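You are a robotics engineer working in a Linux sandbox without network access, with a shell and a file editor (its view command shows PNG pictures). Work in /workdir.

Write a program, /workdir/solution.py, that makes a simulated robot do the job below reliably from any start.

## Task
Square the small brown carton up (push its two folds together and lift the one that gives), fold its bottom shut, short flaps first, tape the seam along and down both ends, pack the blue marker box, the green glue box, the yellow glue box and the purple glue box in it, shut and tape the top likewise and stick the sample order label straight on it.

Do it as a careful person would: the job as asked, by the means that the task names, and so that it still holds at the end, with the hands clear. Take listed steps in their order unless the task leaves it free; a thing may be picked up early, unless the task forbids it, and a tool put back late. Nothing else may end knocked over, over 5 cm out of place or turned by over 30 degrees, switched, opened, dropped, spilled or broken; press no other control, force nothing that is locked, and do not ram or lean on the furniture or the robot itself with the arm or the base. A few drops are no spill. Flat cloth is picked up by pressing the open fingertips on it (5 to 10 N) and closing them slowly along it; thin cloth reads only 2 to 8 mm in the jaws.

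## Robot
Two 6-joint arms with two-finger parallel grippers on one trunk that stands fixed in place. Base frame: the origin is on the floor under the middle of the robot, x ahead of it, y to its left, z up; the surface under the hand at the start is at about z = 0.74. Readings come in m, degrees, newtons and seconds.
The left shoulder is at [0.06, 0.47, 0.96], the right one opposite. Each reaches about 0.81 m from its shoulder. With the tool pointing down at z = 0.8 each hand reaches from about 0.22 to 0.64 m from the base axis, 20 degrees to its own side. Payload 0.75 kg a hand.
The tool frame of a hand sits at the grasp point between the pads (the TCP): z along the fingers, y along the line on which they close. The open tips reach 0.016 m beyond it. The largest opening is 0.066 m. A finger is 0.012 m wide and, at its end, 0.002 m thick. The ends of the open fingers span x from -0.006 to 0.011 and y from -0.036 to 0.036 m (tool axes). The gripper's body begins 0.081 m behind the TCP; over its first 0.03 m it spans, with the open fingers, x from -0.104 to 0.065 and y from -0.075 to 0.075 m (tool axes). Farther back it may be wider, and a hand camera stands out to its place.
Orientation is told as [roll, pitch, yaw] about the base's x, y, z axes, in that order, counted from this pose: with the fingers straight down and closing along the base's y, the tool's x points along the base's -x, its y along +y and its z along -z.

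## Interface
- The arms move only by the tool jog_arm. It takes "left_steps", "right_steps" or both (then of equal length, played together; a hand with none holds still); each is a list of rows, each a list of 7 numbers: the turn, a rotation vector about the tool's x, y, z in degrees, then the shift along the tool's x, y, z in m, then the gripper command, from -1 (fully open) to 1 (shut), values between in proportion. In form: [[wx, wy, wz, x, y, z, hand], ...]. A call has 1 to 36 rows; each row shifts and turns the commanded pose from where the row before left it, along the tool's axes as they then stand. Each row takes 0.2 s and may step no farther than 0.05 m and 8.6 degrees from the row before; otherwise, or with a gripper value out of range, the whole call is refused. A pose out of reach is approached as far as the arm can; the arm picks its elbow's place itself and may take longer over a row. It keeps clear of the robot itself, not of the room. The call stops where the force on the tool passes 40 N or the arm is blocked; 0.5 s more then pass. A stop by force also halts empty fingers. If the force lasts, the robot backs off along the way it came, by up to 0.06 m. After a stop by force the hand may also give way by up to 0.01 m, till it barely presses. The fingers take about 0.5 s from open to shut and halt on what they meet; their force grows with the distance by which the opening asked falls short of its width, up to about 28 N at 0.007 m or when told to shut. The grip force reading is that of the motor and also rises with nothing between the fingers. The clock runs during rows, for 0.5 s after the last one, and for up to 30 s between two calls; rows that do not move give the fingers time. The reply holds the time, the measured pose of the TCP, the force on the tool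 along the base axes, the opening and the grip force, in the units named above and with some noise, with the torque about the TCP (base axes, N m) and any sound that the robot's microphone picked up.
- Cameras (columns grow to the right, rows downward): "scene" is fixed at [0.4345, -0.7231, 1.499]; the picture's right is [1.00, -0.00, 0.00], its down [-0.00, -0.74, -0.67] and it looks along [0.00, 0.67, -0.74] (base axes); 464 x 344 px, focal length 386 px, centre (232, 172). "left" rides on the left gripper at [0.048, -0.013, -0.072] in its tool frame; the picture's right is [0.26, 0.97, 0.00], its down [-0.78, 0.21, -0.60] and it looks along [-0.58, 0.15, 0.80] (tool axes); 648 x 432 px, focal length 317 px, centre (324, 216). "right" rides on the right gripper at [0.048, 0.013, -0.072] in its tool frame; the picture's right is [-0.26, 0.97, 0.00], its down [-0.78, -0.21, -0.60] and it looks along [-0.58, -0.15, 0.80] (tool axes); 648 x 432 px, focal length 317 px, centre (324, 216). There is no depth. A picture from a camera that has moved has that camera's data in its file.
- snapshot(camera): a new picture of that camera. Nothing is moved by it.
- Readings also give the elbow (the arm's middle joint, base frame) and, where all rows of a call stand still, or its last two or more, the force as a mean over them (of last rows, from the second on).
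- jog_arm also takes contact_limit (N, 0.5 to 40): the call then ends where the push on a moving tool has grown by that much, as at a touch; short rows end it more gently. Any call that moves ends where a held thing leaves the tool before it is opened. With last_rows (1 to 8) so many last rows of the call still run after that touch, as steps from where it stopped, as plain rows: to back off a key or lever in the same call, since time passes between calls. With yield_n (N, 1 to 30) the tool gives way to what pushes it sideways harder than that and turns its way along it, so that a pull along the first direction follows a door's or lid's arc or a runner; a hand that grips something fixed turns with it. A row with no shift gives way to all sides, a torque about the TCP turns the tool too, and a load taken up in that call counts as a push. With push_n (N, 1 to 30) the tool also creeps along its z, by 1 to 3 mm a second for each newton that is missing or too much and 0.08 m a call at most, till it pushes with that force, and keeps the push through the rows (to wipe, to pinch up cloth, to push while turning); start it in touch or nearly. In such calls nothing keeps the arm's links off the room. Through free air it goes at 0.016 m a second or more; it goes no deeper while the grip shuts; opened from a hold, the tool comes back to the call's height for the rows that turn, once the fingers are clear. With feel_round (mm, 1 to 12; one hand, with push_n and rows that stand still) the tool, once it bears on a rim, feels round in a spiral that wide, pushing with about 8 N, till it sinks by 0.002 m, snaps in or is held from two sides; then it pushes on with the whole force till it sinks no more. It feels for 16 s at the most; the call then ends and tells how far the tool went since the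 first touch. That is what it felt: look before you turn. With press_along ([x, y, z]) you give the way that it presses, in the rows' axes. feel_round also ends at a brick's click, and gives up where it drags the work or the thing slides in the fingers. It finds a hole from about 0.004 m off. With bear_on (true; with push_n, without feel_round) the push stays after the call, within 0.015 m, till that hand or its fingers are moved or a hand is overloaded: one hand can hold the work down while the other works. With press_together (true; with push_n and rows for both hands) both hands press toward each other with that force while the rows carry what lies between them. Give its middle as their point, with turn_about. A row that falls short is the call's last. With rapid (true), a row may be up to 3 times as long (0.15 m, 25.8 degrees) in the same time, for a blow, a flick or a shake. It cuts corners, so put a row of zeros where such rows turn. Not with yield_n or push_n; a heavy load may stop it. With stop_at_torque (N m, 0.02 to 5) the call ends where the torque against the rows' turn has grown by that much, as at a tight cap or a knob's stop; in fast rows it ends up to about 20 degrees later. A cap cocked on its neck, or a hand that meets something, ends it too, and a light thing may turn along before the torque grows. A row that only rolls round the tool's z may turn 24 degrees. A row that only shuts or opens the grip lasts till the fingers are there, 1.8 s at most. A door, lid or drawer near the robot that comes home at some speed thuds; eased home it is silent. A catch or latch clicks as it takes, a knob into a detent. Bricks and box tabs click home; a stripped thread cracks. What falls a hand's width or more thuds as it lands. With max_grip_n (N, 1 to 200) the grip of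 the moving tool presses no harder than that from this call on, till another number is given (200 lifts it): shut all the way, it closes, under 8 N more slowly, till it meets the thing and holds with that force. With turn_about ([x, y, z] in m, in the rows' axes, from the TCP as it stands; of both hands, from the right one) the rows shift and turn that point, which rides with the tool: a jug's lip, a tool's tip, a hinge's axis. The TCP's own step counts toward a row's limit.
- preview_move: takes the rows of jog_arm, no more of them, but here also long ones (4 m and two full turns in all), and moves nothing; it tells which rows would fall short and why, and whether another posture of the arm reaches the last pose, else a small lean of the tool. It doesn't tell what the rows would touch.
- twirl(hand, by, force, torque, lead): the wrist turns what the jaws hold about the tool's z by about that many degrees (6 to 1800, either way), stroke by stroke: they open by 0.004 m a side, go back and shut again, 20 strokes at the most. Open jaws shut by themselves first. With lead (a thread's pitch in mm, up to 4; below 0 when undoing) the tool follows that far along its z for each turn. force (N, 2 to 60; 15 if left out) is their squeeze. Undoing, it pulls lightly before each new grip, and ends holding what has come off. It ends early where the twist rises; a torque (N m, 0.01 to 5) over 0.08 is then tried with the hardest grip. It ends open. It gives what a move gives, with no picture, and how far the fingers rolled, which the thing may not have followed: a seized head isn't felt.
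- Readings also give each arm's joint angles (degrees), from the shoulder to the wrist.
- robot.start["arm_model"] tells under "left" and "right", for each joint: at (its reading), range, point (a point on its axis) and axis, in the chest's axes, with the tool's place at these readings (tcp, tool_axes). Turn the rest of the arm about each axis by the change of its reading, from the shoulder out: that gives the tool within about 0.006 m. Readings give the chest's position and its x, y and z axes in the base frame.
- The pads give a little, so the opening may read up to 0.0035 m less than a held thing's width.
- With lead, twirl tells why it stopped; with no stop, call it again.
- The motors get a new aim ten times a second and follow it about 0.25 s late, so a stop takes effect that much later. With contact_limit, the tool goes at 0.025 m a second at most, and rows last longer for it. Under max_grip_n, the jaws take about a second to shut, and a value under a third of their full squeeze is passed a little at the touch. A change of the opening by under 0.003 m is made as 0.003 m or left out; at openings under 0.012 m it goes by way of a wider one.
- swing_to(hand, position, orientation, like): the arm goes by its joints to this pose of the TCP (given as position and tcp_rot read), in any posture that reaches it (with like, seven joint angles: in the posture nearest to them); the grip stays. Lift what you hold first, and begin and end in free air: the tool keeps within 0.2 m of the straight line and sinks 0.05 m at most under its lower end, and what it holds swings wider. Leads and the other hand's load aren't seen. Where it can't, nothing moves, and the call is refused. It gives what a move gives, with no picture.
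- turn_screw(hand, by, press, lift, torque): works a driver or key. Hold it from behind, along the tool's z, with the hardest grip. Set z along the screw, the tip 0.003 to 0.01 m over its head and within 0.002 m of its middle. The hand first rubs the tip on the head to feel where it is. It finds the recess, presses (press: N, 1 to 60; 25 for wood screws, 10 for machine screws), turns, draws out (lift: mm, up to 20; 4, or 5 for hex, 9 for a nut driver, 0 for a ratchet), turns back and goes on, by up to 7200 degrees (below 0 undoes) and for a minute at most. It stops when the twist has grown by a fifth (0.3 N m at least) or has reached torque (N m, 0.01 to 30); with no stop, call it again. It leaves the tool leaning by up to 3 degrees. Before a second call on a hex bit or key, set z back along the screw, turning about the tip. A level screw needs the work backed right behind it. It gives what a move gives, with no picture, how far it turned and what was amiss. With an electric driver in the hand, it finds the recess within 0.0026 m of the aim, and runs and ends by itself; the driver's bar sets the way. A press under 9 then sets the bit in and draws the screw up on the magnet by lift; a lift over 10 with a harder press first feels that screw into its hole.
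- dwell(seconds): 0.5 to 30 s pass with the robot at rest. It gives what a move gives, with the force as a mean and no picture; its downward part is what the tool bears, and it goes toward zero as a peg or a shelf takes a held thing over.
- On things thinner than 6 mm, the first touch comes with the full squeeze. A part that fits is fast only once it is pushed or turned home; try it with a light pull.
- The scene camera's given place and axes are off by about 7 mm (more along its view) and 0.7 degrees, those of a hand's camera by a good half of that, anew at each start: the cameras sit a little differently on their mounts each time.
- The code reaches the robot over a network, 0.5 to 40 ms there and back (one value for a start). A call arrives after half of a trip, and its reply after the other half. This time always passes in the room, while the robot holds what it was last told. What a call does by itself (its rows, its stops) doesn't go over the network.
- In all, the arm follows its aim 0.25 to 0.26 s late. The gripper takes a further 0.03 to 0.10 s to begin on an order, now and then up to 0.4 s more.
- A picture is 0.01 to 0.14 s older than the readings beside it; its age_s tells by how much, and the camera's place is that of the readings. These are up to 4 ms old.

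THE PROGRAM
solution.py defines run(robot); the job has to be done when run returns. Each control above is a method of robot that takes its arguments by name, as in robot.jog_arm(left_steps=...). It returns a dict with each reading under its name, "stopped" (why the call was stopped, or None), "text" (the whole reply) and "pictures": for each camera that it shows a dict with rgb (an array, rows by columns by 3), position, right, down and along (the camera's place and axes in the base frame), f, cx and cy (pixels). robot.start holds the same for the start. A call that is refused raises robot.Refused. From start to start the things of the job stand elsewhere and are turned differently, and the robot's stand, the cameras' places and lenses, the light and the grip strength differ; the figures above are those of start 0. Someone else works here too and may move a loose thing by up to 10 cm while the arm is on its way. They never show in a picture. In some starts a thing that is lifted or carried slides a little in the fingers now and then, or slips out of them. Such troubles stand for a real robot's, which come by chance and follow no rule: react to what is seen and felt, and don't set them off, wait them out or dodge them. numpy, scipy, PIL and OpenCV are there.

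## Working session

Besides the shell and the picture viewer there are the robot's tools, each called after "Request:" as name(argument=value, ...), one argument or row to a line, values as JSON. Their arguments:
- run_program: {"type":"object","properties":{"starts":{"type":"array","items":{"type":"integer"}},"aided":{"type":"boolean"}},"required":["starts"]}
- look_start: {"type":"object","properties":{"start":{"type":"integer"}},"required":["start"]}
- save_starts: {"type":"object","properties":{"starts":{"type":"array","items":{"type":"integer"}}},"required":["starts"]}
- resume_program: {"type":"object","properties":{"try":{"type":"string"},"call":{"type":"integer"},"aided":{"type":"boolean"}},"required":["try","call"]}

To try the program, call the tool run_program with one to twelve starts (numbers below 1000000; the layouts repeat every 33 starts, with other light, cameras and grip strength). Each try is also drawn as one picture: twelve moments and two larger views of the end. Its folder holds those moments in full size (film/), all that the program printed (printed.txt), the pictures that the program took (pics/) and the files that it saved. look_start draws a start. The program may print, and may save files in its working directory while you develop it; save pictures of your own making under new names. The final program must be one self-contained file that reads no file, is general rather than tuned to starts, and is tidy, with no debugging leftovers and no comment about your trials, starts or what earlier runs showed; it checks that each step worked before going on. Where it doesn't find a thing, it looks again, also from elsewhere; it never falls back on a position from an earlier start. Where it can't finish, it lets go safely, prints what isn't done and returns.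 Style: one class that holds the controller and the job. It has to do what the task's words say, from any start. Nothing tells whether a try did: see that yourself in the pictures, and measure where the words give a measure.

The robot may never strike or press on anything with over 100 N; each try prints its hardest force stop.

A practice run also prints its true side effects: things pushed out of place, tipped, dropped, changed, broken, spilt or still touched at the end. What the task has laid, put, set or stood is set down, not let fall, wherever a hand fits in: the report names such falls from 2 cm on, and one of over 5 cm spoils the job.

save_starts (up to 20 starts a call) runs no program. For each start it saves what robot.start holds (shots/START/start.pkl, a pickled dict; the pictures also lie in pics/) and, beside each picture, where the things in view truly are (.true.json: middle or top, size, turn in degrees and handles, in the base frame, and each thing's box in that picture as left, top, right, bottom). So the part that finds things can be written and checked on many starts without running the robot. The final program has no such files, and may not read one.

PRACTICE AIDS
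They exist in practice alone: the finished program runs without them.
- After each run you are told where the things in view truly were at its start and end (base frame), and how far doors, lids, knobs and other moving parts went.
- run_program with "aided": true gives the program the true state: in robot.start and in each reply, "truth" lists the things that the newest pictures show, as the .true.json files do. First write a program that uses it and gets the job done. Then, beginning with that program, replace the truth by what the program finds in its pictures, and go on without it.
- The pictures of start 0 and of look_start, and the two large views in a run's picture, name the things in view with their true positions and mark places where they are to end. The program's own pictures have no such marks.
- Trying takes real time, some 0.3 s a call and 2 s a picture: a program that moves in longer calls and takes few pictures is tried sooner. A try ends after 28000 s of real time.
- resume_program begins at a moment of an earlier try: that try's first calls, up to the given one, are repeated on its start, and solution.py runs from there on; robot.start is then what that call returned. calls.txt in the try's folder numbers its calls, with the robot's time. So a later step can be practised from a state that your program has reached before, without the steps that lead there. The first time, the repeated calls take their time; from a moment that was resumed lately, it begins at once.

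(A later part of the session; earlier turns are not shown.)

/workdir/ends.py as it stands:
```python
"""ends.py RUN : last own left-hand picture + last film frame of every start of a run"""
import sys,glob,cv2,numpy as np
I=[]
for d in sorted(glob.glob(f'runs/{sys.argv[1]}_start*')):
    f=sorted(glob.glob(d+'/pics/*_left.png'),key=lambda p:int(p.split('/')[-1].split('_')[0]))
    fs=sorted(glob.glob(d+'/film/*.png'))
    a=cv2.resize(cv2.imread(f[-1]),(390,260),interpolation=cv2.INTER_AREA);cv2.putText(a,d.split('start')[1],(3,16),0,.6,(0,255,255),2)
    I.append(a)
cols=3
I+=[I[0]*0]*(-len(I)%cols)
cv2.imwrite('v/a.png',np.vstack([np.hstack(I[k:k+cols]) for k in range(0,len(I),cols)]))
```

Request:
run_program(
  starts=[641,646,647,648,649,650,651,652,653,654,655,656],
)

```text
start 641: the program ran to its end; ended at 1087 s after 497 calls; force stops 0; side effects: purple glue box was let fall 3 cm into its place; picture: runs/164_start641/film.png
truly, at the start (base frame, m): small brown carton middle [0.339, -0.06, 0.742], turned -99.0 degrees; blue marker box middle [0.543, 0.085, 0.76], turned 76.0 degrees; small brown carton inside top [0.295, -0.053, 0.828], turned -99.0 degrees; green glue box middle [0.322, 0.299, 0.761], turned -16.0 degrees; yellow glue box middle [0.313, 0.15, 0.754], turned 157.0 degrees; purple glue box middle [0.527, 0.339, 0.754], turned -82.0 degrees; sample order label middle [0.503, -0.378, 0.815], turned -84.0 degrees; small brown carton left wall middle [0.344, -0.025, 0.749], turned to 2.0 degrees (shut 90.0, open 0.0); small brown carton left top flap middle [0.433, -0.039, 0.749], turned to 0.0 degrees (shut 90.0, open 0.0); small brown carton front top flap middle [0.432, -0.074, 0.742], turned to 0.0 degrees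 (shut 90.0, open 0.0); small brown carton back wall middle [0.313, -0.228, 0.752], turned to 178.0 degrees (shut 90.0, open 0.0); small brown carton left bottom flap middle [0.255, -0.011, 0.749], turned to 0.0 degrees (shut 90.0, open 0.0); small brown carton front bottom flap middle [0.246, -0.045, 0.742], turned to 0.0 degrees (shut 90.0, open 0.0); small brown carton back top flap middle [0.406, -0.242, 0.752], turned to 0.0 degrees (shut 90.0, open 0.0); small brown carton back bottom flap middle [0.22, -0.213, 0.752], turned to 0.0 degrees (shut 90.0, open 0.0); label feeder middle [0.529, -0.376, 0.777], turned -84.0 degrees
truly, at the end (base frame, m): small brown carton middle [0.351, -0.052, 0.792], turned 155.0 degrees; blue marker box middle [0.305, 0.383, 0.76], turned 180.0 degrees; small brown carton inside top [0.387, 0.027, 0.748], turned 155.0 degrees; green glue box middle [0.322, 0.299, 0.761], turned -16.0 degrees; yellow glue box middle [0.407, 0.082, 0.761], turned 155.0 degrees; sample order label middle [0.503, -0.378, 0.815], turned -84.0 degrees; small brown carton back top flap middle [0.426, 0.121, 0.884], turned to -20.1 degrees (shut 90.0, open 0.0); label feeder middle [0.529, -0.376, 0.777], turned -84.0 degrees; blue tape gun middle [0.418, -0.572, 0.769], turned 18.0 degrees; small brown carton front top flap middle [0.345, -0.065, 0.884], turned to -19.8 degrees (shut 90.0, open 0.0); small brown carton right top flap middle [0.262, 0.084, 0.88], turned to -18.9 degrees (shut 90.0, open 0.0)
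truly, parts that move: small brown carton left wall turns from 90 (shut) to 0 (open) degrees: 2 at the start, 2 to 134.6 on the way, 88.5 at the end; small brown carton left top flap turns from 90 (shut) to 0 (open) degrees: 0 at the start, -38 to 0 on the way, -18.8 at the end; small brown carton front top flap turns from 90 (shut) to 0 (open) degrees: 0 at the start, -39.9 to 4 on the way, -19.8 at the end; small brown carton back wall turns from 90 (shut) to 0 (open) degrees: 178 at the start, 45.4 to 178 on the way, 91.5 at the end; small brown carton left bottom flap turns from 90 (shut) to 0 (open) degrees: 0 at the start, -0.2 to 172 on the way, 90 at the end; small brown carton front bottom flap turns from 90 (shut) to 0 (open) degrees: 0 at the start, -0.1 to 90.7 on the way, 90.2 at the end; small brown carton back top flap turns from 90 (shut) to 0 (open) degrees: 0 at the start, -40.9 to 2.2 on the way, -20.1 at the end; small brown carton back bottom flap turns from 90 (shut) to 0 (open) degrees: 0 at the start, 0 to 90.7 on the way, 90.2 at the end
Trying to pack the purple box: stopped in row 4 (left hand): the held thing left the tool; the commanded pose is now the measured one
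Trying to pack the purple box: the arms cannot get at it
Trying to pack the purple box: the arms cannot get at it
Trying to pack the purple box: the arms cannot get at it
Trying to pack the purple box: the arms cannot get at it
Trying to pack the purple box: the arms cannot get at it
Trying to pack the purple box: the arms cannot get at it
Trying to pack the purple box: the arms cannot get at it
Not done: pack the purple box; pack the green box; pack the blue box; fold the short top flaps; fold the long top flaps; tape the top; put the gun back; stick the label on; rub the label down; take the hands away

start 646: the program ran to its end; ended at 1111 s after 588 calls; force stops 0; side effects: none; picture: runs/164_start646/film.png
truly, at the start (base frame, m): small brown carton middle [0.497, 0.063, 0.742], turned -90.0 degrees; blue marker box middle [0.605, 0.361, 0.76], turned -74.0 degrees; small brown carton inside top [0.452, 0.063, 0.828], turned -90.0 degrees; green glue box middle [0.49, 0.497, 0.761], turned 82.0 degrees; yellow glue box middle [0.521, 0.241, 0.754], turned 3.0 degrees; purple glue box middle [0.461, 0.324, 0.754], turned -174.0 degrees; sample order label middle [0.69, -0.281, 0.815], turned -75.0 degrees; small brown carton left bottom flap middle [0.407, 0.098, 0.749], turned to 0.0 degrees (shut 90.0, open 0.0); small brown carton back bottom flap middle [0.404, -0.107, 0.752], turned to 0.0 degrees (shut 90.0, open 0.0); small brown carton left wall middle [0.497, 0.098, 0.749], turned to 2.0 degrees (shut 90.0, open 0.0); small brown carton front bottom flap middle [0.403, 0.063, 0.742], turned to 0.0 degrees (shut 90.0, open 0.0); small brown carton right bottom flap middle [0.408, -0.142, 0.745], turned to -0.0 degrees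 (shut 90.0, open 0.0); small brown carton back wall middle [0.498, -0.107, 0.752], turned to 178.0 degrees (shut 90.0, open 0.0); small brown carton left top flap middle [0.587, 0.099, 0.749], turned to 0.0 degrees (shut 90.0, open 0.0); small brown carton right wall middle [0.498, -0.142, 0.745], turned to 2.0 degrees (shut 90.0, open 0.0); small brown carton front top flap middle [0.591, 0.064, 0.742], turned to 0.0 degrees (shut 90.0, open 0.0)
truly, at the end (base frame, m): small brown carton middle [0.36, -0.131, 0.792], turned 159.0 degrees; sample order label middle [0.374, -0.087, 0.845], turned -111.0 degrees; small brown carton front top flap middle [0.375, -0.091, 0.843], turned to 90.6 degrees (shut 90.0, open 0.0)
truly, parts that move: small brown carton left bottom flap turns from 90 (shut) to 0 (open) degrees: 0 at the start, 0 to 172 on the way, 90 at the end; small brown carton back bottom flap turns from 90 (shut) to 0 (open) degrees: 0 at the start, 0 to 90.7 on the way, 90.1 at the end; small brown carton left wall turns from 90 (shut) to 0 (open) degrees: 2 at the start, 2 to 135 on the way, 87.7 at the end; small brown carton front bottom flap turns from 90 (shut) to 0 (open) degrees: 0 at the start, 0 to 90.7 on the way, 90.3 at the end; small brown carton right bottom flap turns from 90 (shut) to 0 (open) degrees: -0 at the start, -0.1 to 172 on the way, 89.8 at the end; small brown carton back wall turns from 90 (shut) to 0 (open) degrees: 178 at the start, 45 to 178 on the way, 92.3 at the end; small brown carton left top flap turns from 90 (shut) to 0 (open) degrees: 0 at the start, -42.3 to 172 on the way, 103.8 at the end; small brown carton right wall turns from 90 (shut) to 0 (open) degrees: 2 at the start, 2 to 135 on the way, 87.7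 at the end
Trying to square the carton up: the carton does not open
Trying to pack the blue box: the blue is not where it was
The carton is packed, taped and labelled.

start 647: the program ran to its end; ended at 1046 s after 536 calls; force stops 0; side effects: none; picture: runs/164_start647/film.png
truly, at the start (base frame, m): small brown carton middle [0.376, 0.113, 0.742], turned -89.0 degrees; blue marker box middle [0.53, 0.312, 0.76], turned -22.0 degrees; small brown carton inside top [0.331, 0.112, 0.828], turned -89.0 degrees; green glue box middle [0.513, 0.431, 0.761], turned -23.0 degrees; yellow glue box middle [0.481, 0.542, 0.754], turned -37.0 degrees; purple glue box middle [0.292, 0.341, 0.754], turned 33.0 degrees; sample order label middle [0.365, -0.249, 0.815], turned -93.0 degrees; small brown carton back wall middle [0.379, -0.057, 0.752], turned to 178.0 degrees (shut 90.0, open 0.0); small brown carton back bottom flap middle [0.285, -0.059, 0.752], turned to 0.0 degrees (shut 90.0, open 0.0); small brown carton back top flap middle [0.473, -0.055, 0.752], turned to 0.0 degrees (shut 90.0, open 0.0); small brown carton front bottom flap middle [0.282, 0.111, 0.742], turned to 0.0 degrees (shut 90.0, open 0.0); small brown carton left wall middle [0.375, 0.148, 0.749], turned to 2.0 degrees (shut 90.0, open 0.0); small brown carton left bottom flap middle [0.285, 0.146, 0.749], turned to 0.0 degrees (shut 90.0, open 0.0); small brown carton front top flap middle [0.47, 0.115, 0.742], turned to 0.0 degrees (shut 90.0, open 0.0); small brown carton left top flap middle [0.465, 0.15, 0.749], turned to 0.0 degrees (shut 90.0, open 0.0); label feeder middle [0.391, -0.251, 0.777], turned -93.0 degrees
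truly, at the end (base frame, m): small brown carton middle [0.364, -0.141, 0.792], turned 160.0 degrees; sample order label middle [0.376, -0.097, 0.845], turned -109.0 degrees; blue tape gun middle [0.43, -0.405, 0.769], turned -6.0 degrees; label feeder middle [0.392, -0.25, 0.777], turned -94.0 degrees; small brown carton front top flap middle [0.378, -0.101, 0.843], turned to 90.6 degrees (shut 90.0, open 0.0)
truly, parts that move: small brown carton back wall turns from 90 (shut) to 0 (open) degrees: 178 at the start, 47.2 to 178 on the way, 92.2 at the end; small brown carton back bottom flap turns from 90 (shut) to 0 (open) degrees: 0 at the start, 0 to 90.6 on the way, 90.2 at the end; small brown carton back top flap turns from 90 (shut) to 0 (open) degrees: 0 at the start, -42.4 to 90.6 on the way, 90.5 at the end; small brown carton front bottom flap turns from 90 (shut) to 0 (open) degrees: 0 at the start, 0 to 90.6 on the way, 90.1 at the end; small brown carton left wall turns from 90 (shut) to 0 (open) degrees: 2 at the start, 2 to 132.8 on the way, 87.8 at the end; small brown carton left bottom flap turns from 90 (shut) to 0 (open) degrees: 0 at the start, -0.1 to 172 on the way, 89.9 at the end; small brown carton front top flap turns from 90 (shut) to 0 (open) degrees: 0 at the start, -39.4 to 90.6 on the way, 90.6 at the end; small brown carton left top flap turns from 90 (shut) to 0 (open) degrees: 0 at the start, -37.2 to 172 on the way, 104 at the end
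The carton is packed, taped and labelled.

start 648: the program ran to its end; ended at 1045 s after 535 calls; force stops 0; side effects: none; picture: runs/164_start648/film.png
truly, at the start (base frame, m): small brown carton middle [0.38, -0.025, 0.742], turned -90.0 degrees; blue marker box middle [0.554, 0.145, 0.76], turned -157.0 degrees; small brown carton inside top [0.335, -0.025, 0.828], turned -90.0 degrees; green glue box middle [0.468, 0.357, 0.761], turned 169.0 degrees; yellow glue box middle [0.288, 0.213, 0.754], turned 124.0 degrees; purple glue box middle [0.284, 0.333, 0.754], turned 168.0 degrees; sample order label middle [0.475, -0.41, 0.815], turned -90.0 degrees; small brown carton left wall middle [0.38, 0.01, 0.749], turned to 2.0 degrees (shut 90.0, open 0.0); small brown carton left bottom flap middle [0.29, 0.01, 0.749], turned to 0.0 degrees (shut 90.0, open 0.0); small brown carton front bottom flap middle [0.286, -0.025, 0.742], turned to 0.0 degrees (shut 90.0, open 0.0); small brown carton back wall middle [0.38, -0.195, 0.752], turned to 178.0 degrees (shut 90.0, open 0.0); small brown carton left top flap middle [0.47, 0.01, 0.749], turned to 0.0 degrees (shut 90.0, open 0.0); small brown carton back bottom flap middle [0.286, -0.195, 0.752], turned to 0.0 degrees (shut 90.0, open 0.0); small brown carton front top flap middle [0.474, -0.025, 0.742], turned to 0.0 degrees (shut 90.0, open 0.0); small brown carton right wall middle [0.38, -0.23, 0.745], turned to 2.0 degrees (shut 90.0, open 0.0); small brown carton back top flap middle [0.474, -0.195, 0.752], turned to 0.0 degrees (shut 90.0, open 0.0)
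truly, at the end (base frame, m): small brown carton middle [0.35, -0.128, 0.792], turned 158.0 degrees; sample order label middle [0.365, -0.084, 0.845], turned -112.0 degrees; label feeder middle [0.501, -0.41, 0.777], turned -90.0 degrees; blue tape gun middle [0.421, -0.545, 0.769], turned 1.0 degrees; small brown carton front top flap middle [0.366, -0.088, 0.843], turned to 90.6 degrees (shut 90.0, open 0.0)
truly, parts that move: small brown carton left wall turns from 90 (shut) to 0 (open) degrees: 2 at the start, 2 to 134.9 on the way, 87.8 at the end; small brown carton left bottom flap turns from 90 (shut) to 0 (open) degrees: 0 at the start, -0.2 to 172 on the way, 89.9 at the end; small brown carton front bottom flap turns from 90 (shut) to 0 (open) degrees: 0 at the start, -0.7 to 90.6 on the way, 90.2 at the end; small brown carton back wall turns from 90 (shut) to 0 (open) degrees: 178 at the start, 45.1 to 178 on the way, 92.2 at the end; small brown carton left top flap turns from 90 (shut) to 0 (open) degrees: 0 at the start, -40 to 172 on the way, 103.9 at the end; small brown carton back bottom flap turns from 90 (shut) to 0 (open) degrees: 0 at the start, 0 to 90.6 on the way, 90.2 at the end; small brown carton front top flap turns from 90 (shut) to 0 (open) degrees: 0 at the start, -40.8 to 90.6 on the way, 90.6 at the end; small brown carton right wall turns from 90 (shut) to 0 (open) degrees: 2 at the start, 2 to 134.9 on the way, 87.8 at the end
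The carton is packed, taped and labelled.

start 649: the program ran to its end; ended at 1095 s after 551 calls; force stops 0; side effects: none; picture: runs/164_start649/film.png
truly, at the start (base frame, m): small brown carton middle [0.38, 0.125, 0.742], turned -90.0 degrees; blue marker box middle [0.536, 0.323, 0.76], turned 87.0 degrees; small brown carton inside top [0.335, 0.125, 0.828], turned -90.0 degrees; green glue box middle [0.475, 0.524, 0.761], turned -72.0 degrees; yellow glue box middle [0.436, 0.326, 0.754], turned 143.0 degrees; purple glue box middle [0.24, 0.461, 0.754], turned 119.0 degrees; sample order label middle [0.475, -0.26, 0.815], turned -90.0 degrees; small brown carton back wall middle [0.38, -0.045, 0.752], turned to 178.0 degrees (shut 90.0, open 0.0); small brown carton back bottom flap middle [0.286, -0.045, 0.752], turned to 0.0 degrees (shut 90.0, open 0.0); small brown carton back top flap middle [0.474, -0.045, 0.752], turned to 0.0 degrees (shut 90.0, open 0.0); small brown carton front bottom flap middle [0.286, 0.125, 0.742], turned to 0.0 degrees (shut 90.0, open 0.0); small brown carton left wall middle [0.38, 0.16, 0.749], turned to 2.0 degrees (shut 90.0, open 0.0); small brown carton left bottom flap middle [0.29, 0.16, 0.749], turned to 0.0 degrees (shut 90.0, open 0.0); small brown carton front top flap middle [0.474, 0.125, 0.742], turned to 0.0 degrees (shut 90.0, open 0.0); small brown carton left top flap middle [0.47, 0.16, 0.749], turned to 0.0 degrees (shut 90.0, open 0.0); label feeder middle [0.501, -0.26, 0.777], turned -90.0 degrees
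truly, at the end (base frame, m): small brown carton middle [0.338, -0.128, 0.792], turned 157.0 degrees; sample order label middle [0.354, -0.085, 0.845], turned -113.0 degrees; blue tape gun middle [0.421, -0.397, 0.769], turned 0.0 degrees; label feeder middle [0.501, -0.26, 0.777], turned -90.0 degrees; small brown carton front top flap middle [0.355, -0.089, 0.843], turned to 90.6 degrees (shut 90.0, open 0.0)
truly, parts that move: small brown carton back wall turns from 90 (shut) to 0 (open) degrees: 178 at the start, 46.7 to 178 on the way, 92.2 at the end; small brown carton back bottom flap turns from 90 (shut) to 0 (open) degrees: 0 at the start, 0 to 90.6 on the way, 90.3 at the end; small brown carton back top flap turns from 90 (shut) to 0 (open) degrees: 0 at the start, -40.9 to 90.6 on the way, 90.5 at the end; small brown carton front bottom flap turns from 90 (shut) to 0 (open) degrees: 0 at the start, 0 to 90.6 on the way, 90.2 at the end; small brown carton left wall turns from 90 (shut) to 0 (open) degrees: 2 at the start, 2 to 133.3 on the way, 87.8 at the end; small brown carton left bottom flap turns from 90 (shut) to 0 (open) degrees: 0 at the start, -0.1 to 172 on the way, 90 at the end; small brown carton front top flap turns from 90 (shut) to 0 (open) degrees: 0 at the start, -40 to 90.6 on the way, 90.6 at the end; small brown carton left top flap turns from 90 (shut) to 0 (open) degrees: 0 at the start, -40 to 172 on the way, 103.6 at the end
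Trying to stick the label on: the label is not where it was
The carton is packed, taped and labelled.

start 650: the program ran to its end; ended at 1024 s after 526 calls; force stops 0; side effects: none; picture: runs/164_start650/film.png
truly, at the start (base frame, m): small brown carton middle [0.472, -0.032, 0.742], turned -102.0 degrees; blue marker box middle [0.491, 0.222, 0.76], turned 139.0 degrees; small brown carton inside top [0.429, -0.023, 0.828], turned -102.0 degrees; green glue box middle [0.488, 0.455, 0.761], turned 14.0 degrees; yellow glue box middle [0.315, 0.192, 0.754], turned -123.0 degrees; purple glue box middle [0.353, 0.383, 0.754], turned 86.0 degrees; sample order label middle [0.617, -0.342, 0.815], turned -103.0 degrees; small brown carton back bottom flap middle [0.344, -0.178, 0.752], turned to 0.0 degrees (shut 90.0, open 0.0); small brown carton front bottom flap middle [0.381, -0.012, 0.742], turned to 0.0 degrees (shut 90.0, open 0.0); small brown carton left bottom flap middle [0.392, 0.021, 0.749], turned to 0.0 degrees (shut 90.0, open 0.0); small brown carton back wall middle [0.436, -0.198, 0.752], turned to 178.0 degrees (shut 90.0, open 0.0); small brown carton left wall middle [0.48, 0.002, 0.749], turned to 2.0 degrees (shut 90.0, open 0.0); small brown carton back top flap middle [0.528, -0.218, 0.752], turned to 0.0 degrees (shut 90.0, open 0.0); small brown carton front top flap middle [0.564, -0.052, 0.742], turned to 0.0 degrees (shut 90.0, open 0.0); small brown carton left top flap middle [0.568, -0.017, 0.749], turned to 0.0 degrees (shut 90.0, open 0.0)
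truly, at the end (base frame, m): small brown carton middle [0.354, -0.137, 0.792], turned 159.0 degrees; sample order label middle [0.365, -0.093, 0.845], turned -111.0 degrees; blue tape gun middle [0.438, -0.513, 0.769], turned -1.0 degrees; small brown carton front top flap middle [0.369, -0.097, 0.842], turned to 90.7 degrees (shut 90.0, open 0.0)
truly, parts that move: small brown carton back bottom flap turns from 90 (shut) to 0 (open) degrees: 0 at the start, 0 to 90.7 on the way, 90.2 at the end; small brown carton front bottom flap turns from 90 (shut) to 0 (open) degrees: 0 at the start, -1.1 to 90.7 on the way, 90.2 at the end; small brown carton left bottom flap turns from 90 (shut) to 0 (open) degrees: 0 at the start, -0.4 to 172 on the way, 89.9 at the end; small brown carton back wall turns from 90 (shut) to 0 (open) degrees: 178 at the start, 46.1 to 178 on the way, 91.5 at the end; small brown carton left wall turns from 90 (shut) to 0 (open) degrees: 2 at the start, 2 to 133.9 on the way, 88.5 at the end; small brown carton back top flap turns from 90 (shut) to 0 (open) degrees: 0 at the start, -39.8 to 90.7 on the way, 90.6 at the end; small brown carton front top flap turns from 90 (shut) to 0 (open) degrees: 0 at the start, -39.2 to 90.7 on the way, 90.7 at the end; small brown carton left top flap turns from 90 (shut) to 0 (open) degrees: 0 at the start, -39.8 to 172 on the way, 103.9 at the end
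The carton is packed, taped and labelled.

start 651: the program ran to its end; ended at 1189 s after 610 calls; force stops 0; side effects: none; picture: runs/164_start651/film.png
truly, at the start (base frame, m): blue marker box middle [0.407, 0.415, 0.76], turned 31.0 degrees; small brown carton inside top [0.315, -0.017, 0.828], turned -78.0 degrees; green glue box middle [0.604, 0.195, 0.761], turned -88.0 degrees; yellow glue box middle [0.338, 0.205, 0.754], turned -96.0 degrees; purple glue box middle [0.241, 0.26, 0.754], turned -118.0 degrees; sample order label middle [0.505, -0.338, 0.815], turned -79.0 degrees; small brown carton left top flap middle [0.439, 0.045, 0.749], turned to 0.0 degrees (shut 90.0, open 0.0); small brown carton front bottom flap middle [0.267, -0.027, 0.742], turned to 0.0 degrees (shut 90.0, open 0.0); small brown carton left bottom flap middle [0.263, 0.008, 0.749], turned to 0.0 degrees (shut 90.0, open 0.0); small brown carton back bottom flap middle [0.301, -0.193, 0.752], turned to 0.0 degrees (shut 90.0, open 0.0); small brown carton left wall middle [0.351, 0.027, 0.749], turned to 2.0 degrees (shut 90.0, open 0.0); small brown carton back wall middle [0.393, -0.174, 0.752], turned to 178.0 degrees (shut 90.0, open 0.0); small brown carton front top flap middle [0.45, 0.012, 0.742], turned to 0.0 degrees (shut 90.0, open 0.0); small brown carton back top flap middle [0.485, -0.155, 0.752], turned to 0.0 degrees (shut 90.0, open 0.0)
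truly, at the end (base frame, m): small brown carton middle [0.343, -0.124, 0.792], turned 158.0 degrees; sample order label middle [0.356, -0.08, 0.845], turned -111.0 degrees; blue tape gun middle [0.401, -0.525, 0.769], turned 23.0 degrees; label feeder middle [0.53, -0.333, 0.777], turned -79.0 degrees; small brown carton front top flap middle [0.359, -0.084, 0.843], turned to 90.6 degrees (shut 90.0, open 0.0)
truly, parts that move: small brown carton left top flap turns from 90 (shut) to 0 (open) degrees: 0 at the start, -38.9 to 172 on the way, 103.6 at the end; small brown carton front bottom flap turns from 90 (shut) to 0 (open) degrees: 0 at the start, 0 to 90.6 on the way, 90.2 at the end; small brown carton left bottom flap turns from 90 (shut) to 0 (open) degrees: 0 at the start, -0.8 to 171.9 on the way, 89.9 at the end; small brown carton back bottom flap turns from 90 (shut) to 0 (open) degrees: 0 at the start, 0 to 90.6 on the way, 90.2 at the end; small brown carton left wall turns from 90 (shut) to 0 (open) degrees: 2 at the start, 2 to 133.4 on the way, 87.8 at the end; small brown carton back wall turns from 90 (shut) to 0 (open) degrees: 178 at the start, 46.6 to 178 on the way, 92.2 at the end; small brown carton front top flap turns from 90 (shut) to 0 (open) degrees: 0 at the start, -40.5 to 90.6 on the way, 90.6 at the end; small brown carton back top flap turns from 90 (shut) to 0 (open) degrees: 0 at the start, -40.5 to 90.6 on the way, 90.5 at the end
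Trying to pack the yellow box: the yellow box does not get into its place
Trying to stick the label on: the label is not where it was
The carton is packed, taped and labelled.

start 652: the program ran to its end; ended at 1122 s after 570 calls; force stops 0; side effects: none; picture: runs/164_start652/film.png
truly, at the start (base frame, m): small brown carton middle [0.326, -0.019, 0.742], turned -84.0 degrees; blue marker box middle [0.556, 0.132, 0.76], turned -2.0 degrees; small brown carton inside top [0.282, -0.024, 0.828], turned -84.0 degrees; green glue box middle [0.567, 0.332, 0.761], turned -139.0 degrees; yellow glue box middle [0.416, 0.232, 0.754], turned -90.0 degrees; purple glue box middle [0.374, 0.362, 0.754], turned -50.0 degrees; sample order label middle [0.542, -0.38, 0.815], turned -114.0 degrees; small brown carton left wall middle [0.322, 0.016, 0.749], turned to 2.0 degrees (shut 90.0, open 0.0); small brown carton back wall middle [0.344, -0.188, 0.752], turned to 178.0 degrees (shut 90.0, open 0.0); small brown carton front top flap middle [0.42, -0.009, 0.742], turned to 0.0 degrees (shut 90.0, open 0.0); small brown carton left top flap middle [0.412, 0.025, 0.749], turned to 0.0 degrees (shut 90.0, open 0.0); small brown carton front bottom flap middle [0.233, -0.029, 0.742], turned to 0.0 degrees (shut 90.0, open 0.0); small brown carton left bottom flap middle [0.233, 0.006, 0.749], turned to 0.0 degrees (shut 90.0, open 0.0); small brown carton back top flap middle [0.438, -0.178, 0.752], turned to 0.0 degrees (shut 90.0, open 0.0); small brown carton back bottom flap middle [0.251, -0.198, 0.752], turned to 0.0 degrees (shut 90.0, open 0.0)
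truly, at the end (base frame, m): small brown carton middle [0.349, -0.143, 0.792], turned 159.0 degrees; sample order label middle [0.36, -0.099, 0.845], turned -110.0 degrees; label feeder middle [0.566, -0.391, 0.777], turned -114.0 degrees; small brown carton front top flap middle [0.365, -0.103, 0.843], turned to 90.5 degrees (shut 90.0, open 0.0); blue tape gun middle [0.462, -0.575, 0.769], turned 4.0 degrees; small brown carton left top flap middle [0.452, -0.091, 0.829], turned to 103.5 degrees (shut 90.0, open 0.0)
truly, parts that move: small brown carton left wall turns from 90 (shut) to 0 (open) degrees: 2 at the start, 2 to 134.8 on the way, 88 at the end; small brown carton back wall turns from 90 (shut) to 0 (open) degrees: 178 at the start, 45.2 to 178 on the way, 92 at the end; small brown carton front top flap turns from 90 (shut) to 0 (open) degrees: 0 at the start, -40 to 90.6 on the way, 90.5 at the end; small brown carton left top flap turns from 90 (shut) to 0 (open) degrees: 0 at the start, -40.3 to 172 on the way, 103.5 at the end; small brown carton front bottom flap turns from 90 (shut) to 0 (open) degrees: 0 at the start, -0.8 to 90.7 on the way, 90.2 at the end; small brown carton left bottom flap turns from 90 (shut) to 0 (open) degrees: 0 at the start, -0.2 to 172 on the way, 89.9 at the end; small brown carton back top flap turns from 90 (shut) to 0 (open) degrees: 0 at the start, -40.7 to 90.6 on the way, 90.5 at the end; small brown carton back bottom flap turns from 90 (shut) to 0 (open) degrees: 0 at the start, 0 to 90.6 on the way, 90.2 at the end
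Trying to tape the top: the tape does not take on the near end
The carton is packed, taped and labelled.

start 653: the program ran to its end; ended at 1138 s after 567 calls; force stops 0; side effects: none; picture: runs/164_start653/film.png
truly, at the start (base frame, m): small brown carton middle [0.478, -0.049, 0.742], turned -84.0 degrees; blue marker box middle [0.68, 0.209, 0.76], turned -24.0 degrees; small brown carton inside top [0.433, -0.054, 0.828], turned -84.0 degrees; green glue box middle [0.718, 0.331, 0.761], turned 36.0 degrees; yellow glue box middle [0.544, 0.165, 0.754], turned -94.0 degrees; purple glue box middle [0.562, 0.355, 0.754], turned -4.0 degrees; sample order label middle [0.636, -0.388, 0.815], turned -79.0 degrees; small brown carton left bottom flap middle [0.385, -0.024, 0.749], turned to 0.0 degrees (shut 90.0, open 0.0); small brown carton front bottom flap middle [0.385, -0.059, 0.742], turned to 0.0 degrees (shut 90.0, open 0.0); small brown carton back bottom flap middle [0.402, -0.228, 0.752], turned to 0.0 degrees (shut 90.0, open 0.0); small brown carton left wall middle [0.474, -0.015, 0.749], turned to 2.0 degrees (shut 90.0, open 0.0); small brown carton back wall middle [0.496, -0.218, 0.752], turned to 178.0 degrees (shut 90.0, open 0.0); small brown carton left top flap middle [0.564, -0.005, 0.749], turned to 0.0 degrees (shut 90.0, open 0.0); small brown carton front top flap middle [0.571, -0.04, 0.742], turned to 0.0 degrees (shut 90.0, open 0.0); small brown carton back top flap middle [0.589, -0.209, 0.752], turned to 0.0 degrees (shut 90.0, open 0.0)
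truly, at the end (base frame, m): small brown carton middle [0.355, -0.136, 0.792], turned 159.0 degrees; sample order label middle [0.369, -0.094, 0.844], turned -111.0 degrees; small brown carton front top flap middle [0.371, -0.096, 0.842], turned to 90.8 degrees (shut 90.0, open 0.0); blue tape gun middle [0.534, -0.532, 0.769], turned 1.0 degrees
truly, parts that move: small brown carton left bottom flap turns from 90 (shut) to 0 (open) degrees: 0 at the start, 0 to 172 on the way, 89.9 at the end; small brown carton front bottom flap turns from 90 (shut) to 0 (open) degrees: 0 at the start, -0.3 to 90.9 on the way, 90.2 at the end; small brown carton back bottom flap turns from 90 (shut) to 0 (open) degrees: 0 at the start, -0.2 to 90.8 on the way, 90.2 at the end; small brown carton left wall turns from 90 (shut) to 0 (open) degrees: 2 at the start, 2 to 135 on the way, 88.9 at the end; small brown carton back wall turns from 90 (shut) to 0 (open) degrees: 178 at the start, 45 to 178 on the way, 91.1 at the end; small brown carton left top flap turns from 90 (shut) to 0 (open) degrees: 0 at the start, -39.1 to 172 on the way, 104 at the end; small brown carton front top flap turns from 90 (shut) to 0 (open) degrees: 0 at the start, -39.8 to 90.8 on the way, 90.8 at the end; small brown carton back top flap turns from 90 (shut) to 0 (open) degrees: 0 at the start, -41.4 to 90.8 on the way, 90.7 at the end
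Trying to make room: the blue is not where it was
The carton is packed, taped and labelled.

start 654: the program ran to its end; ended at 1112 s after 584 calls; force stops 0; side effects: none; picture: runs/164_start654/film.png
truly, at the start (base frame, m): small brown carton middle [0.441, -0.056, 0.742], turned -115.0 degrees; blue marker box middle [0.435, 0.393, 0.76], turned -24.0 degrees; small brown carton inside top [0.401, -0.037, 0.828], turned -115.0 degrees; green glue box middle [0.545, 0.193, 0.761], turned 57.0 degrees; yellow glue box middle [0.437, 0.17, 0.754], turned 111.0 degrees; purple glue box middle [0.268, 0.224, 0.754], turned -177.0 degrees; sample order label middle [0.488, -0.4, 0.815], turned -92.0 degrees; small brown carton left bottom flap middle [0.374, 0.014, 0.749], turned to 0.0 degrees (shut 90.0, open 0.0); small brown carton front bottom flap middle [0.356, -0.016, 0.742], turned to 0.0 degrees (shut 90.0, open 0.0); small brown carton left wall middle [0.456, -0.024, 0.749], turned to 2.0 degrees (shut 90.0, open 0.0); small brown carton back bottom flap middle [0.284, -0.17, 0.752], turned to 0.0 degrees (shut 90.0, open 0.0); small brown carton right bottom flap middle [0.273, -0.204, 0.745], turned to -0.0 degrees (shut 90.0, open 0.0); small brown carton back wall middle [0.369, -0.21, 0.752], turned to 178.0 degrees (shut 90.0, open 0.0); small brown carton right wall middle [0.354, -0.242, 0.745], turned to 2.0 degrees (shut 90.0, open 0.0); small brown carton left top flap middle [0.537, -0.062, 0.749], turned to 0.0 degrees (shut 90.0, open 0.0); small brown carton front top flap middle [0.526, -0.095, 0.742], turned to 0.0 degrees (shut 90.0, open 0.0)
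truly, at the end (base frame, m): small brown carton middle [0.356, -0.126, 0.792], turned 161.0 degrees; sample order label middle [0.368, -0.082, 0.845], turned -109.0 degrees; label feeder middle [0.514, -0.401, 0.777], turned -92.0 degrees; blue tape gun middle [0.415, -0.579, 0.769], turned 20.0 degrees; small brown carton front top flap middle [0.371, -0.085, 0.843], turned to 90.6 degrees (shut 90.0, open 0.0)
truly, parts that move: small brown carton left bottom flap turns from 90 (shut) to 0 (open) degrees: 0 at the start, -1.3 to 172 on the way, 90 at the end; small brown carton front bottom flap turns from 90 (shut) to 0 (open) degrees: 0 at the start, -1.4 to 90.6 on the way, 90.3 at the end; small brown carton left wall turns from 90 (shut) to 0 (open) degrees: 2 at the start, 2 to 133.6 on the way, 87.8 at the end; small brown carton back bottom flap turns from 90 (shut) to 0 (open) degrees: 0 at the start, -0.6 to 90.6 on the way, 90.3 at the end; small brown carton right bottom flap turns from 90 (shut) to 0 (open) degrees: -0 at the start, -0.8 to 172 on the way, 89.8 at the end; small brown carton back wall turns from 90 (shut) to 0 (open) degrees: 178 at the start, 46.4 to 178 on the way, 92.2 at the end; small brown carton right wall turns from 90 (shut) to 0 (open) degrees: 2 at the start, 2 to 133.6 on the way, 87.8 at the end; small brown carton left top flap turns from 90 (shut) to 0 (open) degrees: 0 at the start, -39.3 to 172 on the way, 103.8 at the end
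Trying to make room: the yellow is not where it was
The carton is packed, taped and labelled.

start 655: the program ran to its end; ended at 1113 s after 548 calls; force stops 0; side effects: none; picture: runs/164_start655/film.png
truly, at the start (base frame, m): small brown carton middle [0.355, 0.025, 0.742], turned -85.0 degrees; blue marker box middle [0.601, 0.271, 0.76], turned 49.0 degrees; small brown carton inside top [0.31, 0.022, 0.828], turned -85.0 degrees; green glue box middle [0.583, 0.125, 0.761], turned -91.0 degrees; yellow glue box middle [0.412, 0.271, 0.754], turned 19.0 degrees; purple glue box middle [0.479, 0.426, 0.754], turned -122.0 degrees; sample order label middle [0.373, -0.329, 0.815], turned -104.0 degrees; small brown carton back wall middle [0.368, -0.144, 0.752], turned to 178.0 degrees (shut 90.0, open 0.0); small brown carton left wall middle [0.352, 0.06, 0.749], turned to 2.0 degrees (shut 90.0, open 0.0); small brown carton back bottom flap middle [0.275, -0.151, 0.752], turned to 0.0 degrees (shut 90.0, open 0.0); small brown carton left bottom flap middle [0.262, 0.053, 0.749], turned to 0.0 degrees (shut 90.0, open 0.0); small brown carton front top flap middle [0.448, 0.033, 0.742], turned to 0.0 degrees (shut 90.0, open 0.0); small brown carton back top flap middle [0.462, -0.137, 0.752], turned to 0.0 degrees (shut 90.0, open 0.0); small brown carton left top flap middle [0.442, 0.068, 0.749], turned to 0.0 degrees (shut 90.0, open 0.0); label feeder middle [0.399, -0.335, 0.777], turned -104.0 degrees; leaflet middle [0.765, -0.103, 0.873], turned -87.0 degrees
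truly, at the end (base frame, m): small brown carton middle [0.341, -0.125, 0.792], turned 157.0 degrees; sample order label middle [0.357, -0.082, 0.845], turned -112.0 degrees; label feeder middle [0.399, -0.335, 0.777], turned -104.0 degrees; blue tape gun middle [0.401, -0.535, 0.769], turned 9.0 degrees; small brown carton front top flap middle [0.358, -0.085, 0.843], turned to 90.6 degrees (shut 90.0, open 0.0)
truly, parts that move: small brown carton back wall turns from 90 (shut) to 0 (open) degrees: 178 at the start, 47.3 to 178 on the way, 91.8 at the end; small brown carton left wall turns from 90 (shut) to 0 (open) degrees: 2 at the start, 2 to 132.7 on the way, 88.2 at the end; small brown carton back bottom flap turns from 90 (shut) to 0 (open) degrees: 0 at the start, 0 to 90.7 on the way, 90.2 at the end; small brown carton left bottom flap turns from 90 (shut) to 0 (open) degrees: 0 at the start, -0.6 to 172 on the way, 89.9 at the end; small brown carton front top flap turns from 90 (shut) to 0 (open) degrees: 0 at the start, -39.7 to 90.6 on the way, 90.6 at the end; small brown carton back top flap turns from 90 (shut) to 0 (open) degrees: 0 at the start, -41.7 to 90.7 on the way, 90.6 at the end; small brown carton left top flap turns from 90 (shut) to 0 (open) degrees: 0 at the start, -41.1 to 172 on the way, 103.7 at the end; small brown carton right bottom flap turns from 90 (shut) to 0 (open) degrees: -0 at the start, -0.8 to 172 on the way, 89.8 at the end
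Trying to make room: the blue is not where it was
Trying to pack the blue box: the blue is not where it was
The carton is packed, taped and labelled.

start 656: the program ran to its end; ended at 1115 s after 564 calls; force stops 0; side effects: none; picture: runs/164_start656/film.png
truly, at the start (base frame, m): small brown carton middle [0.332, 0.063, 0.742], turned -96.0 degrees; blue marker box middle [0.45, 0.273, 0.76], turned -3.0 degrees; small brown carton inside top [0.287, 0.068, 0.828], turned -96.0 degrees; green glue box middle [0.478, 0.408, 0.761], turned -78.0 degrees; yellow glue box middle [0.25, 0.265, 0.754], turned -106.0 degrees; purple glue box middle [0.356, 0.404, 0.754], turned 13.0 degrees; sample order label middle [0.505, -0.288, 0.815], turned -80.0 degrees; small brown carton back wall middle [0.315, -0.106, 0.752], turned to 178.0 degrees (shut 90.0, open 0.0); small brown carton left wall middle [0.335, 0.098, 0.749], turned to 2.0 degrees (shut 90.0, open 0.0); small brown carton front top flap middle [0.425, 0.054, 0.742], turned to 0.0 degrees (shut 90.0, open 0.0); small brown carton back top flap middle [0.408, -0.115, 0.752], turned to 0.0 degrees (shut 90.0, open 0.0); small brown carton left top flap middle [0.425, 0.089, 0.749], turned to 0.0 degrees (shut 90.0, open 0.0); small brown carton back bottom flap middle [0.221, -0.096, 0.752], turned to 0.0 degrees (shut 90.0, open 0.0); small brown carton left bottom flap middle [0.246, 0.108, 0.749], turned to 0.0 degrees (shut 90.0, open 0.0); leaflet middle [0.691, 0.072, 0.873], turned -89.0 degrees; label feeder middle [0.53, -0.284, 0.777], turned -80.0 degrees
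truly, at the end (base frame, m): small brown carton middle [0.359, -0.139, 0.792], turned 159.0 degrees; sample order label middle [0.37, -0.095, 0.845], turned -111.0 degrees; blue tape gun middle [0.48, -0.43, 0.769], turned -2.0 degrees; label feeder middle [0.53, -0.284, 0.777], turned -80.0 degrees; small brown carton front top flap middle [0.375, -0.099, 0.843], turned to 90.6 degrees (shut 90.0, open 0.0)
truly, parts that move: small brown carton back wall turns from 90 (shut) to 0 (open) degrees: 178 at the start, 47.5 to 178 on the way, 92.3 at the end; small brown carton left wall turns from 90 (shut) to 0 (open) degrees: 2 at the start, 2 to 132.5 on the way, 87.7 at the end; small brown carton front top flap turns from 90 (shut) to 0 (open) degrees: 0 at the start, -38.5 to 90.6 on the way, 90.6 at the end; small brown carton back top flap turns from 90 (shut) to 0 (open) degrees: 0 at the start, -43.2 to 90.6 on the way, 90.5 at the end; small brown carton left top flap turns from 90 (shut) to 0 (open) degrees: 0 at the start, -36.8 to 170.5 on the way, 102.2 at the end; small brown carton back bottom flap turns from 90 (shut) to 0 (open) degrees: 0 at the start, -1 to 90.6 on the way, 90.3 at the end; small brown carton left bottom flap turns from 90 (shut) to 0 (open) degrees: 0 at the start, 0 to 172 on the way, 90 at the end; small brown carton right top flap turns from 90 (shut) to 0 (open) degrees: -0 at the start, -38.9 to 172 on the way, 103.7 at the end
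Trying to pack the blue box: the blue is not where it was
The carton is packed, taped and labelled.
```

```bash
cd /workdir; python3 ends.py 164; ls runs/164_start641/pics | grep png | tail -75 | tr '\n' ' '; grep -n "PACKING = " -A12 src/00_head.py; grep -n "MARKS = " -A6 src/00_head.py; grep -n "^BOXES\|^LEANS\|^LENGTH\|^TABLE" -A1 src/*.py; grep -n "def patch" -A16 src/*.py; grep -n "def resting" -A12 src/*.py
```

```text
180_right.png 181_scene.png 184_scene.png 192_left.png 193_right.png 194_scene.png 197_right.png 201_right.png 213_left.png 214_right.png 218_scene.png 256_left.png 257_scene.png 266_right.png 267_scene.png 272_scene.png 287_left.png 288_right.png 289_scene.png 292_scene.png 301_scene.png 308_left.png 309_right.png 310_scene.png 313_left.png 317_left.png 321_left.png 324_left.png 325_scene.png 333_left.png 341_left.png 343_left.png 345_left.png 363_left.png 364_right.png 365_scene.png 378_scene.png 388_left.png 389_right.png 390_scene.png 398_left.png 399_right.png 400_scene.png 406_scene.png 416_left.png 417_right.png 418_scene.png 426_left.png 427_right.png 428_scene.png 433_scene.png 443_left.png 444_right.png 445_scene.png 453_left.png 454_right.png 455_scene.png 460_scene.png 470_left.png 471_right.png 472_scene.png 480_left.png 481_right.png 482_scene.png 487_scene.png 497_left.png 498_right.png 499_scene.png 507_left.png 508_right.png 509_scene.png 514_scene.png 524_left.png 525_right.png 526_scene.png 66:PACKING = {'yellow': ((-.002, .04, 0), 0, 18, 0, .006), 'purple': ((.045, -.03, 0), -90, 0, 22, .006),
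67-           'green': ((-.011, -.028, 0), -90, 0, 22, .005), 'blue': ((-.005, -.006, .041), -90, 0, 22, .02)}
68-
69-# After each box: between which marks along the carton the middles of boxes must lie, for the next box and the short flaps.
70-MARKS = {'yellow': [('yellow', -.002, .008)], 'purple': [('purple', .038, .058)],
71-         'green': [('purple', .02, .037), ('green', -.019, -.007)], 'blue': [('blue', -.011, .004), ('purple', .02, .037)]}
72-
73-# The stages of the carton, with the angles of its walls, long flaps and short flaps, and how far they may be off in each stance.
74-STAGES = [('flat', 2, 0, 0), ('lying', 25, 0, 0), ('lying', 50, 0, 0), ('lying', 85, 0, 0),
75-          *((stance, 90, *flaps) for stance in ('upended', 'upright') for flaps in ((0, 0), (0, 60), (0, 100), (52, 100), (90, 100)))]
76-LOOSENESS = {'flat': [.01] * 5, 'lying': [10, 3, 3, 3, 3], 'upended': [3, 15, 15, 15, 15], 'upright': [.5, 15, 15, 15, 15]}
77-
78-# Colours: least and most hue, and least saturation.
70:MARKS = {'yellow': [('yellow', -.002, .008)], 'purple': [('purple', .038, .058)],
71-         'green': [('purple', .02, .037), ('green', -.019, -.007)], 'blue': [('blue', -.011, .004), ('purple', .02, .037)]}
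72-
73-# The stages of the carton, with the angles of its walls, long flaps and short flaps, and how far they may be off in each stance.
74-STAGES = [('flat', 2, 0, 0), ('lying', 25, 0, 0), ('lying', 50, 0, 0), ('lying', 85, 0, 0),
75-          *((stance, 90, *flaps) for stance in ('upended', 'upright') for flaps in ((0, 0), (0, 60), (0, 100), (52, 100), (90, 100)))]
76-LOOSENESS = {'flat': [.01] * 5, 'lying': [10, 3, 3, 3, 3], 'upended': [3, 15, 15, 15, 15], 'upright': [.5, 15, 15, 15, 15]}
src/00_head.py:17:TABLE = .74
src/00_head.py-18-TRIES = 8
--
src/00_head.py:51:LENGTH, WIDTH, HEIGHT, BOARD = .24, .17, .101, .0035
src/00_head.py-52-LONG_FLAP, SHORT_FLAP = .087, .082
src/00_head.py:53:BOXES = {'yellow': (.11, .053, .028), 'purple': (.11, .053, .028), 'green': (.102, .042, .042), 'blue': (.14, .04, .04)}
src/00_head.py-54-LABEL, DROOP, FEEDER, FEEDER_TOP = (.114, .076, .0005), 13, (.12, .118, .075), .816
--
src/00_head.py:59:LEANS = (.025, 27, 0), (.025, -27, 0), (.018, 0, 35), (.018, 0, -35), (.04, 0, 0), (.075, 0, 0)
src/00_head.py-60-EMPTY = SimpleNamespace(points=np.zeros((1, 3)), width=0, mass=0, tip=TIP * Z)
src/08_vision.py:180:def patch(view, plane, colour):
src/08_vision.py-181-    """The points, 2 mm apart, of the largest patch of a colour on a level plane inside the carton, in the plane's axes."""
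src/08_vision.py-182-    points = np.mgrid[-.118:.119:.002, -.086:.087:.002, 0:1].T[0]
src/08_vision.py-183-    rgb = np.log(sample(cv2.GaussianBlur(view.rgb, (0, 0), 1), project(view, carry(plane, points))) + 8.)
src/08_vision.py-184-    tint = rgb[..., ::2] - rgb[..., 1:2]
src/08_vision.py-185-    nearest = norm(tint[..., None, :] - np.median(tint, axis=(0, 1)) - list(TINTS.values())).argmin(-1)
src/08_vision.py-186-    seen = cv2.morphologyEx(cv2.medianBlur(np.uint8(nearest == list(TINTS).index(colour)), 3), cv2.MORPH_CLOSE, np.ones((7, 7)))
src/08_vision.py-187-    count, labels = cv2.connectedComponents(seen)
src/08_vision.py-188-    return max((points[labels == k] for k in range(1, count)), key=len, default=np.zeros((0, 3)))
src/08_vision.py-189-
src/08_vision.py-190-
src/08_vision.py-191-def table_top(views):
src/08_vision.py-192-    """A block over that part of the table which holds the things."""
src/08_vision.py-193-    seen = overhead(views, 'table', TABLE) > .2
src/08_vision.py-194-    x, y = GRID[:, 0, 0], GRID[0, :, 1]
src/08_vision.py-195-    near = x[np.argmax(seen[:, np.abs(y + .02) < .57].mean(1) > .2)]
src/08_vision.py-196-    across = y[seen[(x > near) & (x < .7)].mean(0) > .25]
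src/06_solid.py:53:def resting(name, figures):
src/06_solid.py-54-    """A thing that has fallen may lie askew. Three more figures then tell how far it is raised, pitched and rolled."""
src/06_solid.py-55-    lift, pitch, roll = figures[3:] if len(figures) > 3 else (0, 0, 0)
src/06_solid.py-56-    return flat_pose(*figures[:3], {'gun': TABLE + .029, 'label': FEEDER_TOP}.get(name, TABLE) + lift) @ pose(R=ry(pitch) @ rx(roll))
src/06_solid.py-57-
src/06_solid.py-58-
src/06_solid.py-59-def posed_shape(name, T):
src/06_solid.py-60-    if name == 'gun':
src/06_solid.py-61-        leader = [cuboid(T @ pose((.109, -.012, 0), rz(-60)), (.1, .002, .048)), cuboid(T, (.02, .02, .048), ROLLER)]
src/06_solid.py-62-        return {'orange': disc(T, .0545, .048, (.039, .0075, 0)) + leader,
src/06_solid.py-63-                'blue': [cuboid(T, (.118, .024, .03), (-.094, -.017, 0))] + disc(T, .037, .001, (.039, .0075, .025))}
src/06_solid.py-64-    if name == 'label':
src/06_solid.py-65-        return {'white': [cuboid(T, LABEL)]}
--
src/06_solid.py:69:def resting_shape(name, figures):
src/06_solid.py-70-    return posed_shape(name, resting(name, figures))
src/06_solid.py-71-
src/06_solid.py-72-
src/06_solid.py-73-def gun_grasp(slant, turn=0.):
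src/06_solid.py-74-    return pose([-.055, -.017, -.003], rz(turn) @ pointing(-X, -slant))
src/06_solid.py-75-
src/06_solid.py-76-
src/06_solid.py-77-def label_grasp(turn, dip, yaw, x=0., z=0.):
src/06_solid.py-78-    return pose((x, 0, z), ry(dip) @ rz(yaw)) @ tips(np.zeros(3), frame(X, -turn * Y))
src/06_solid.py-79-
src/06_solid.py-80-
src/06_solid.py-81-def gun_solids(T):
```

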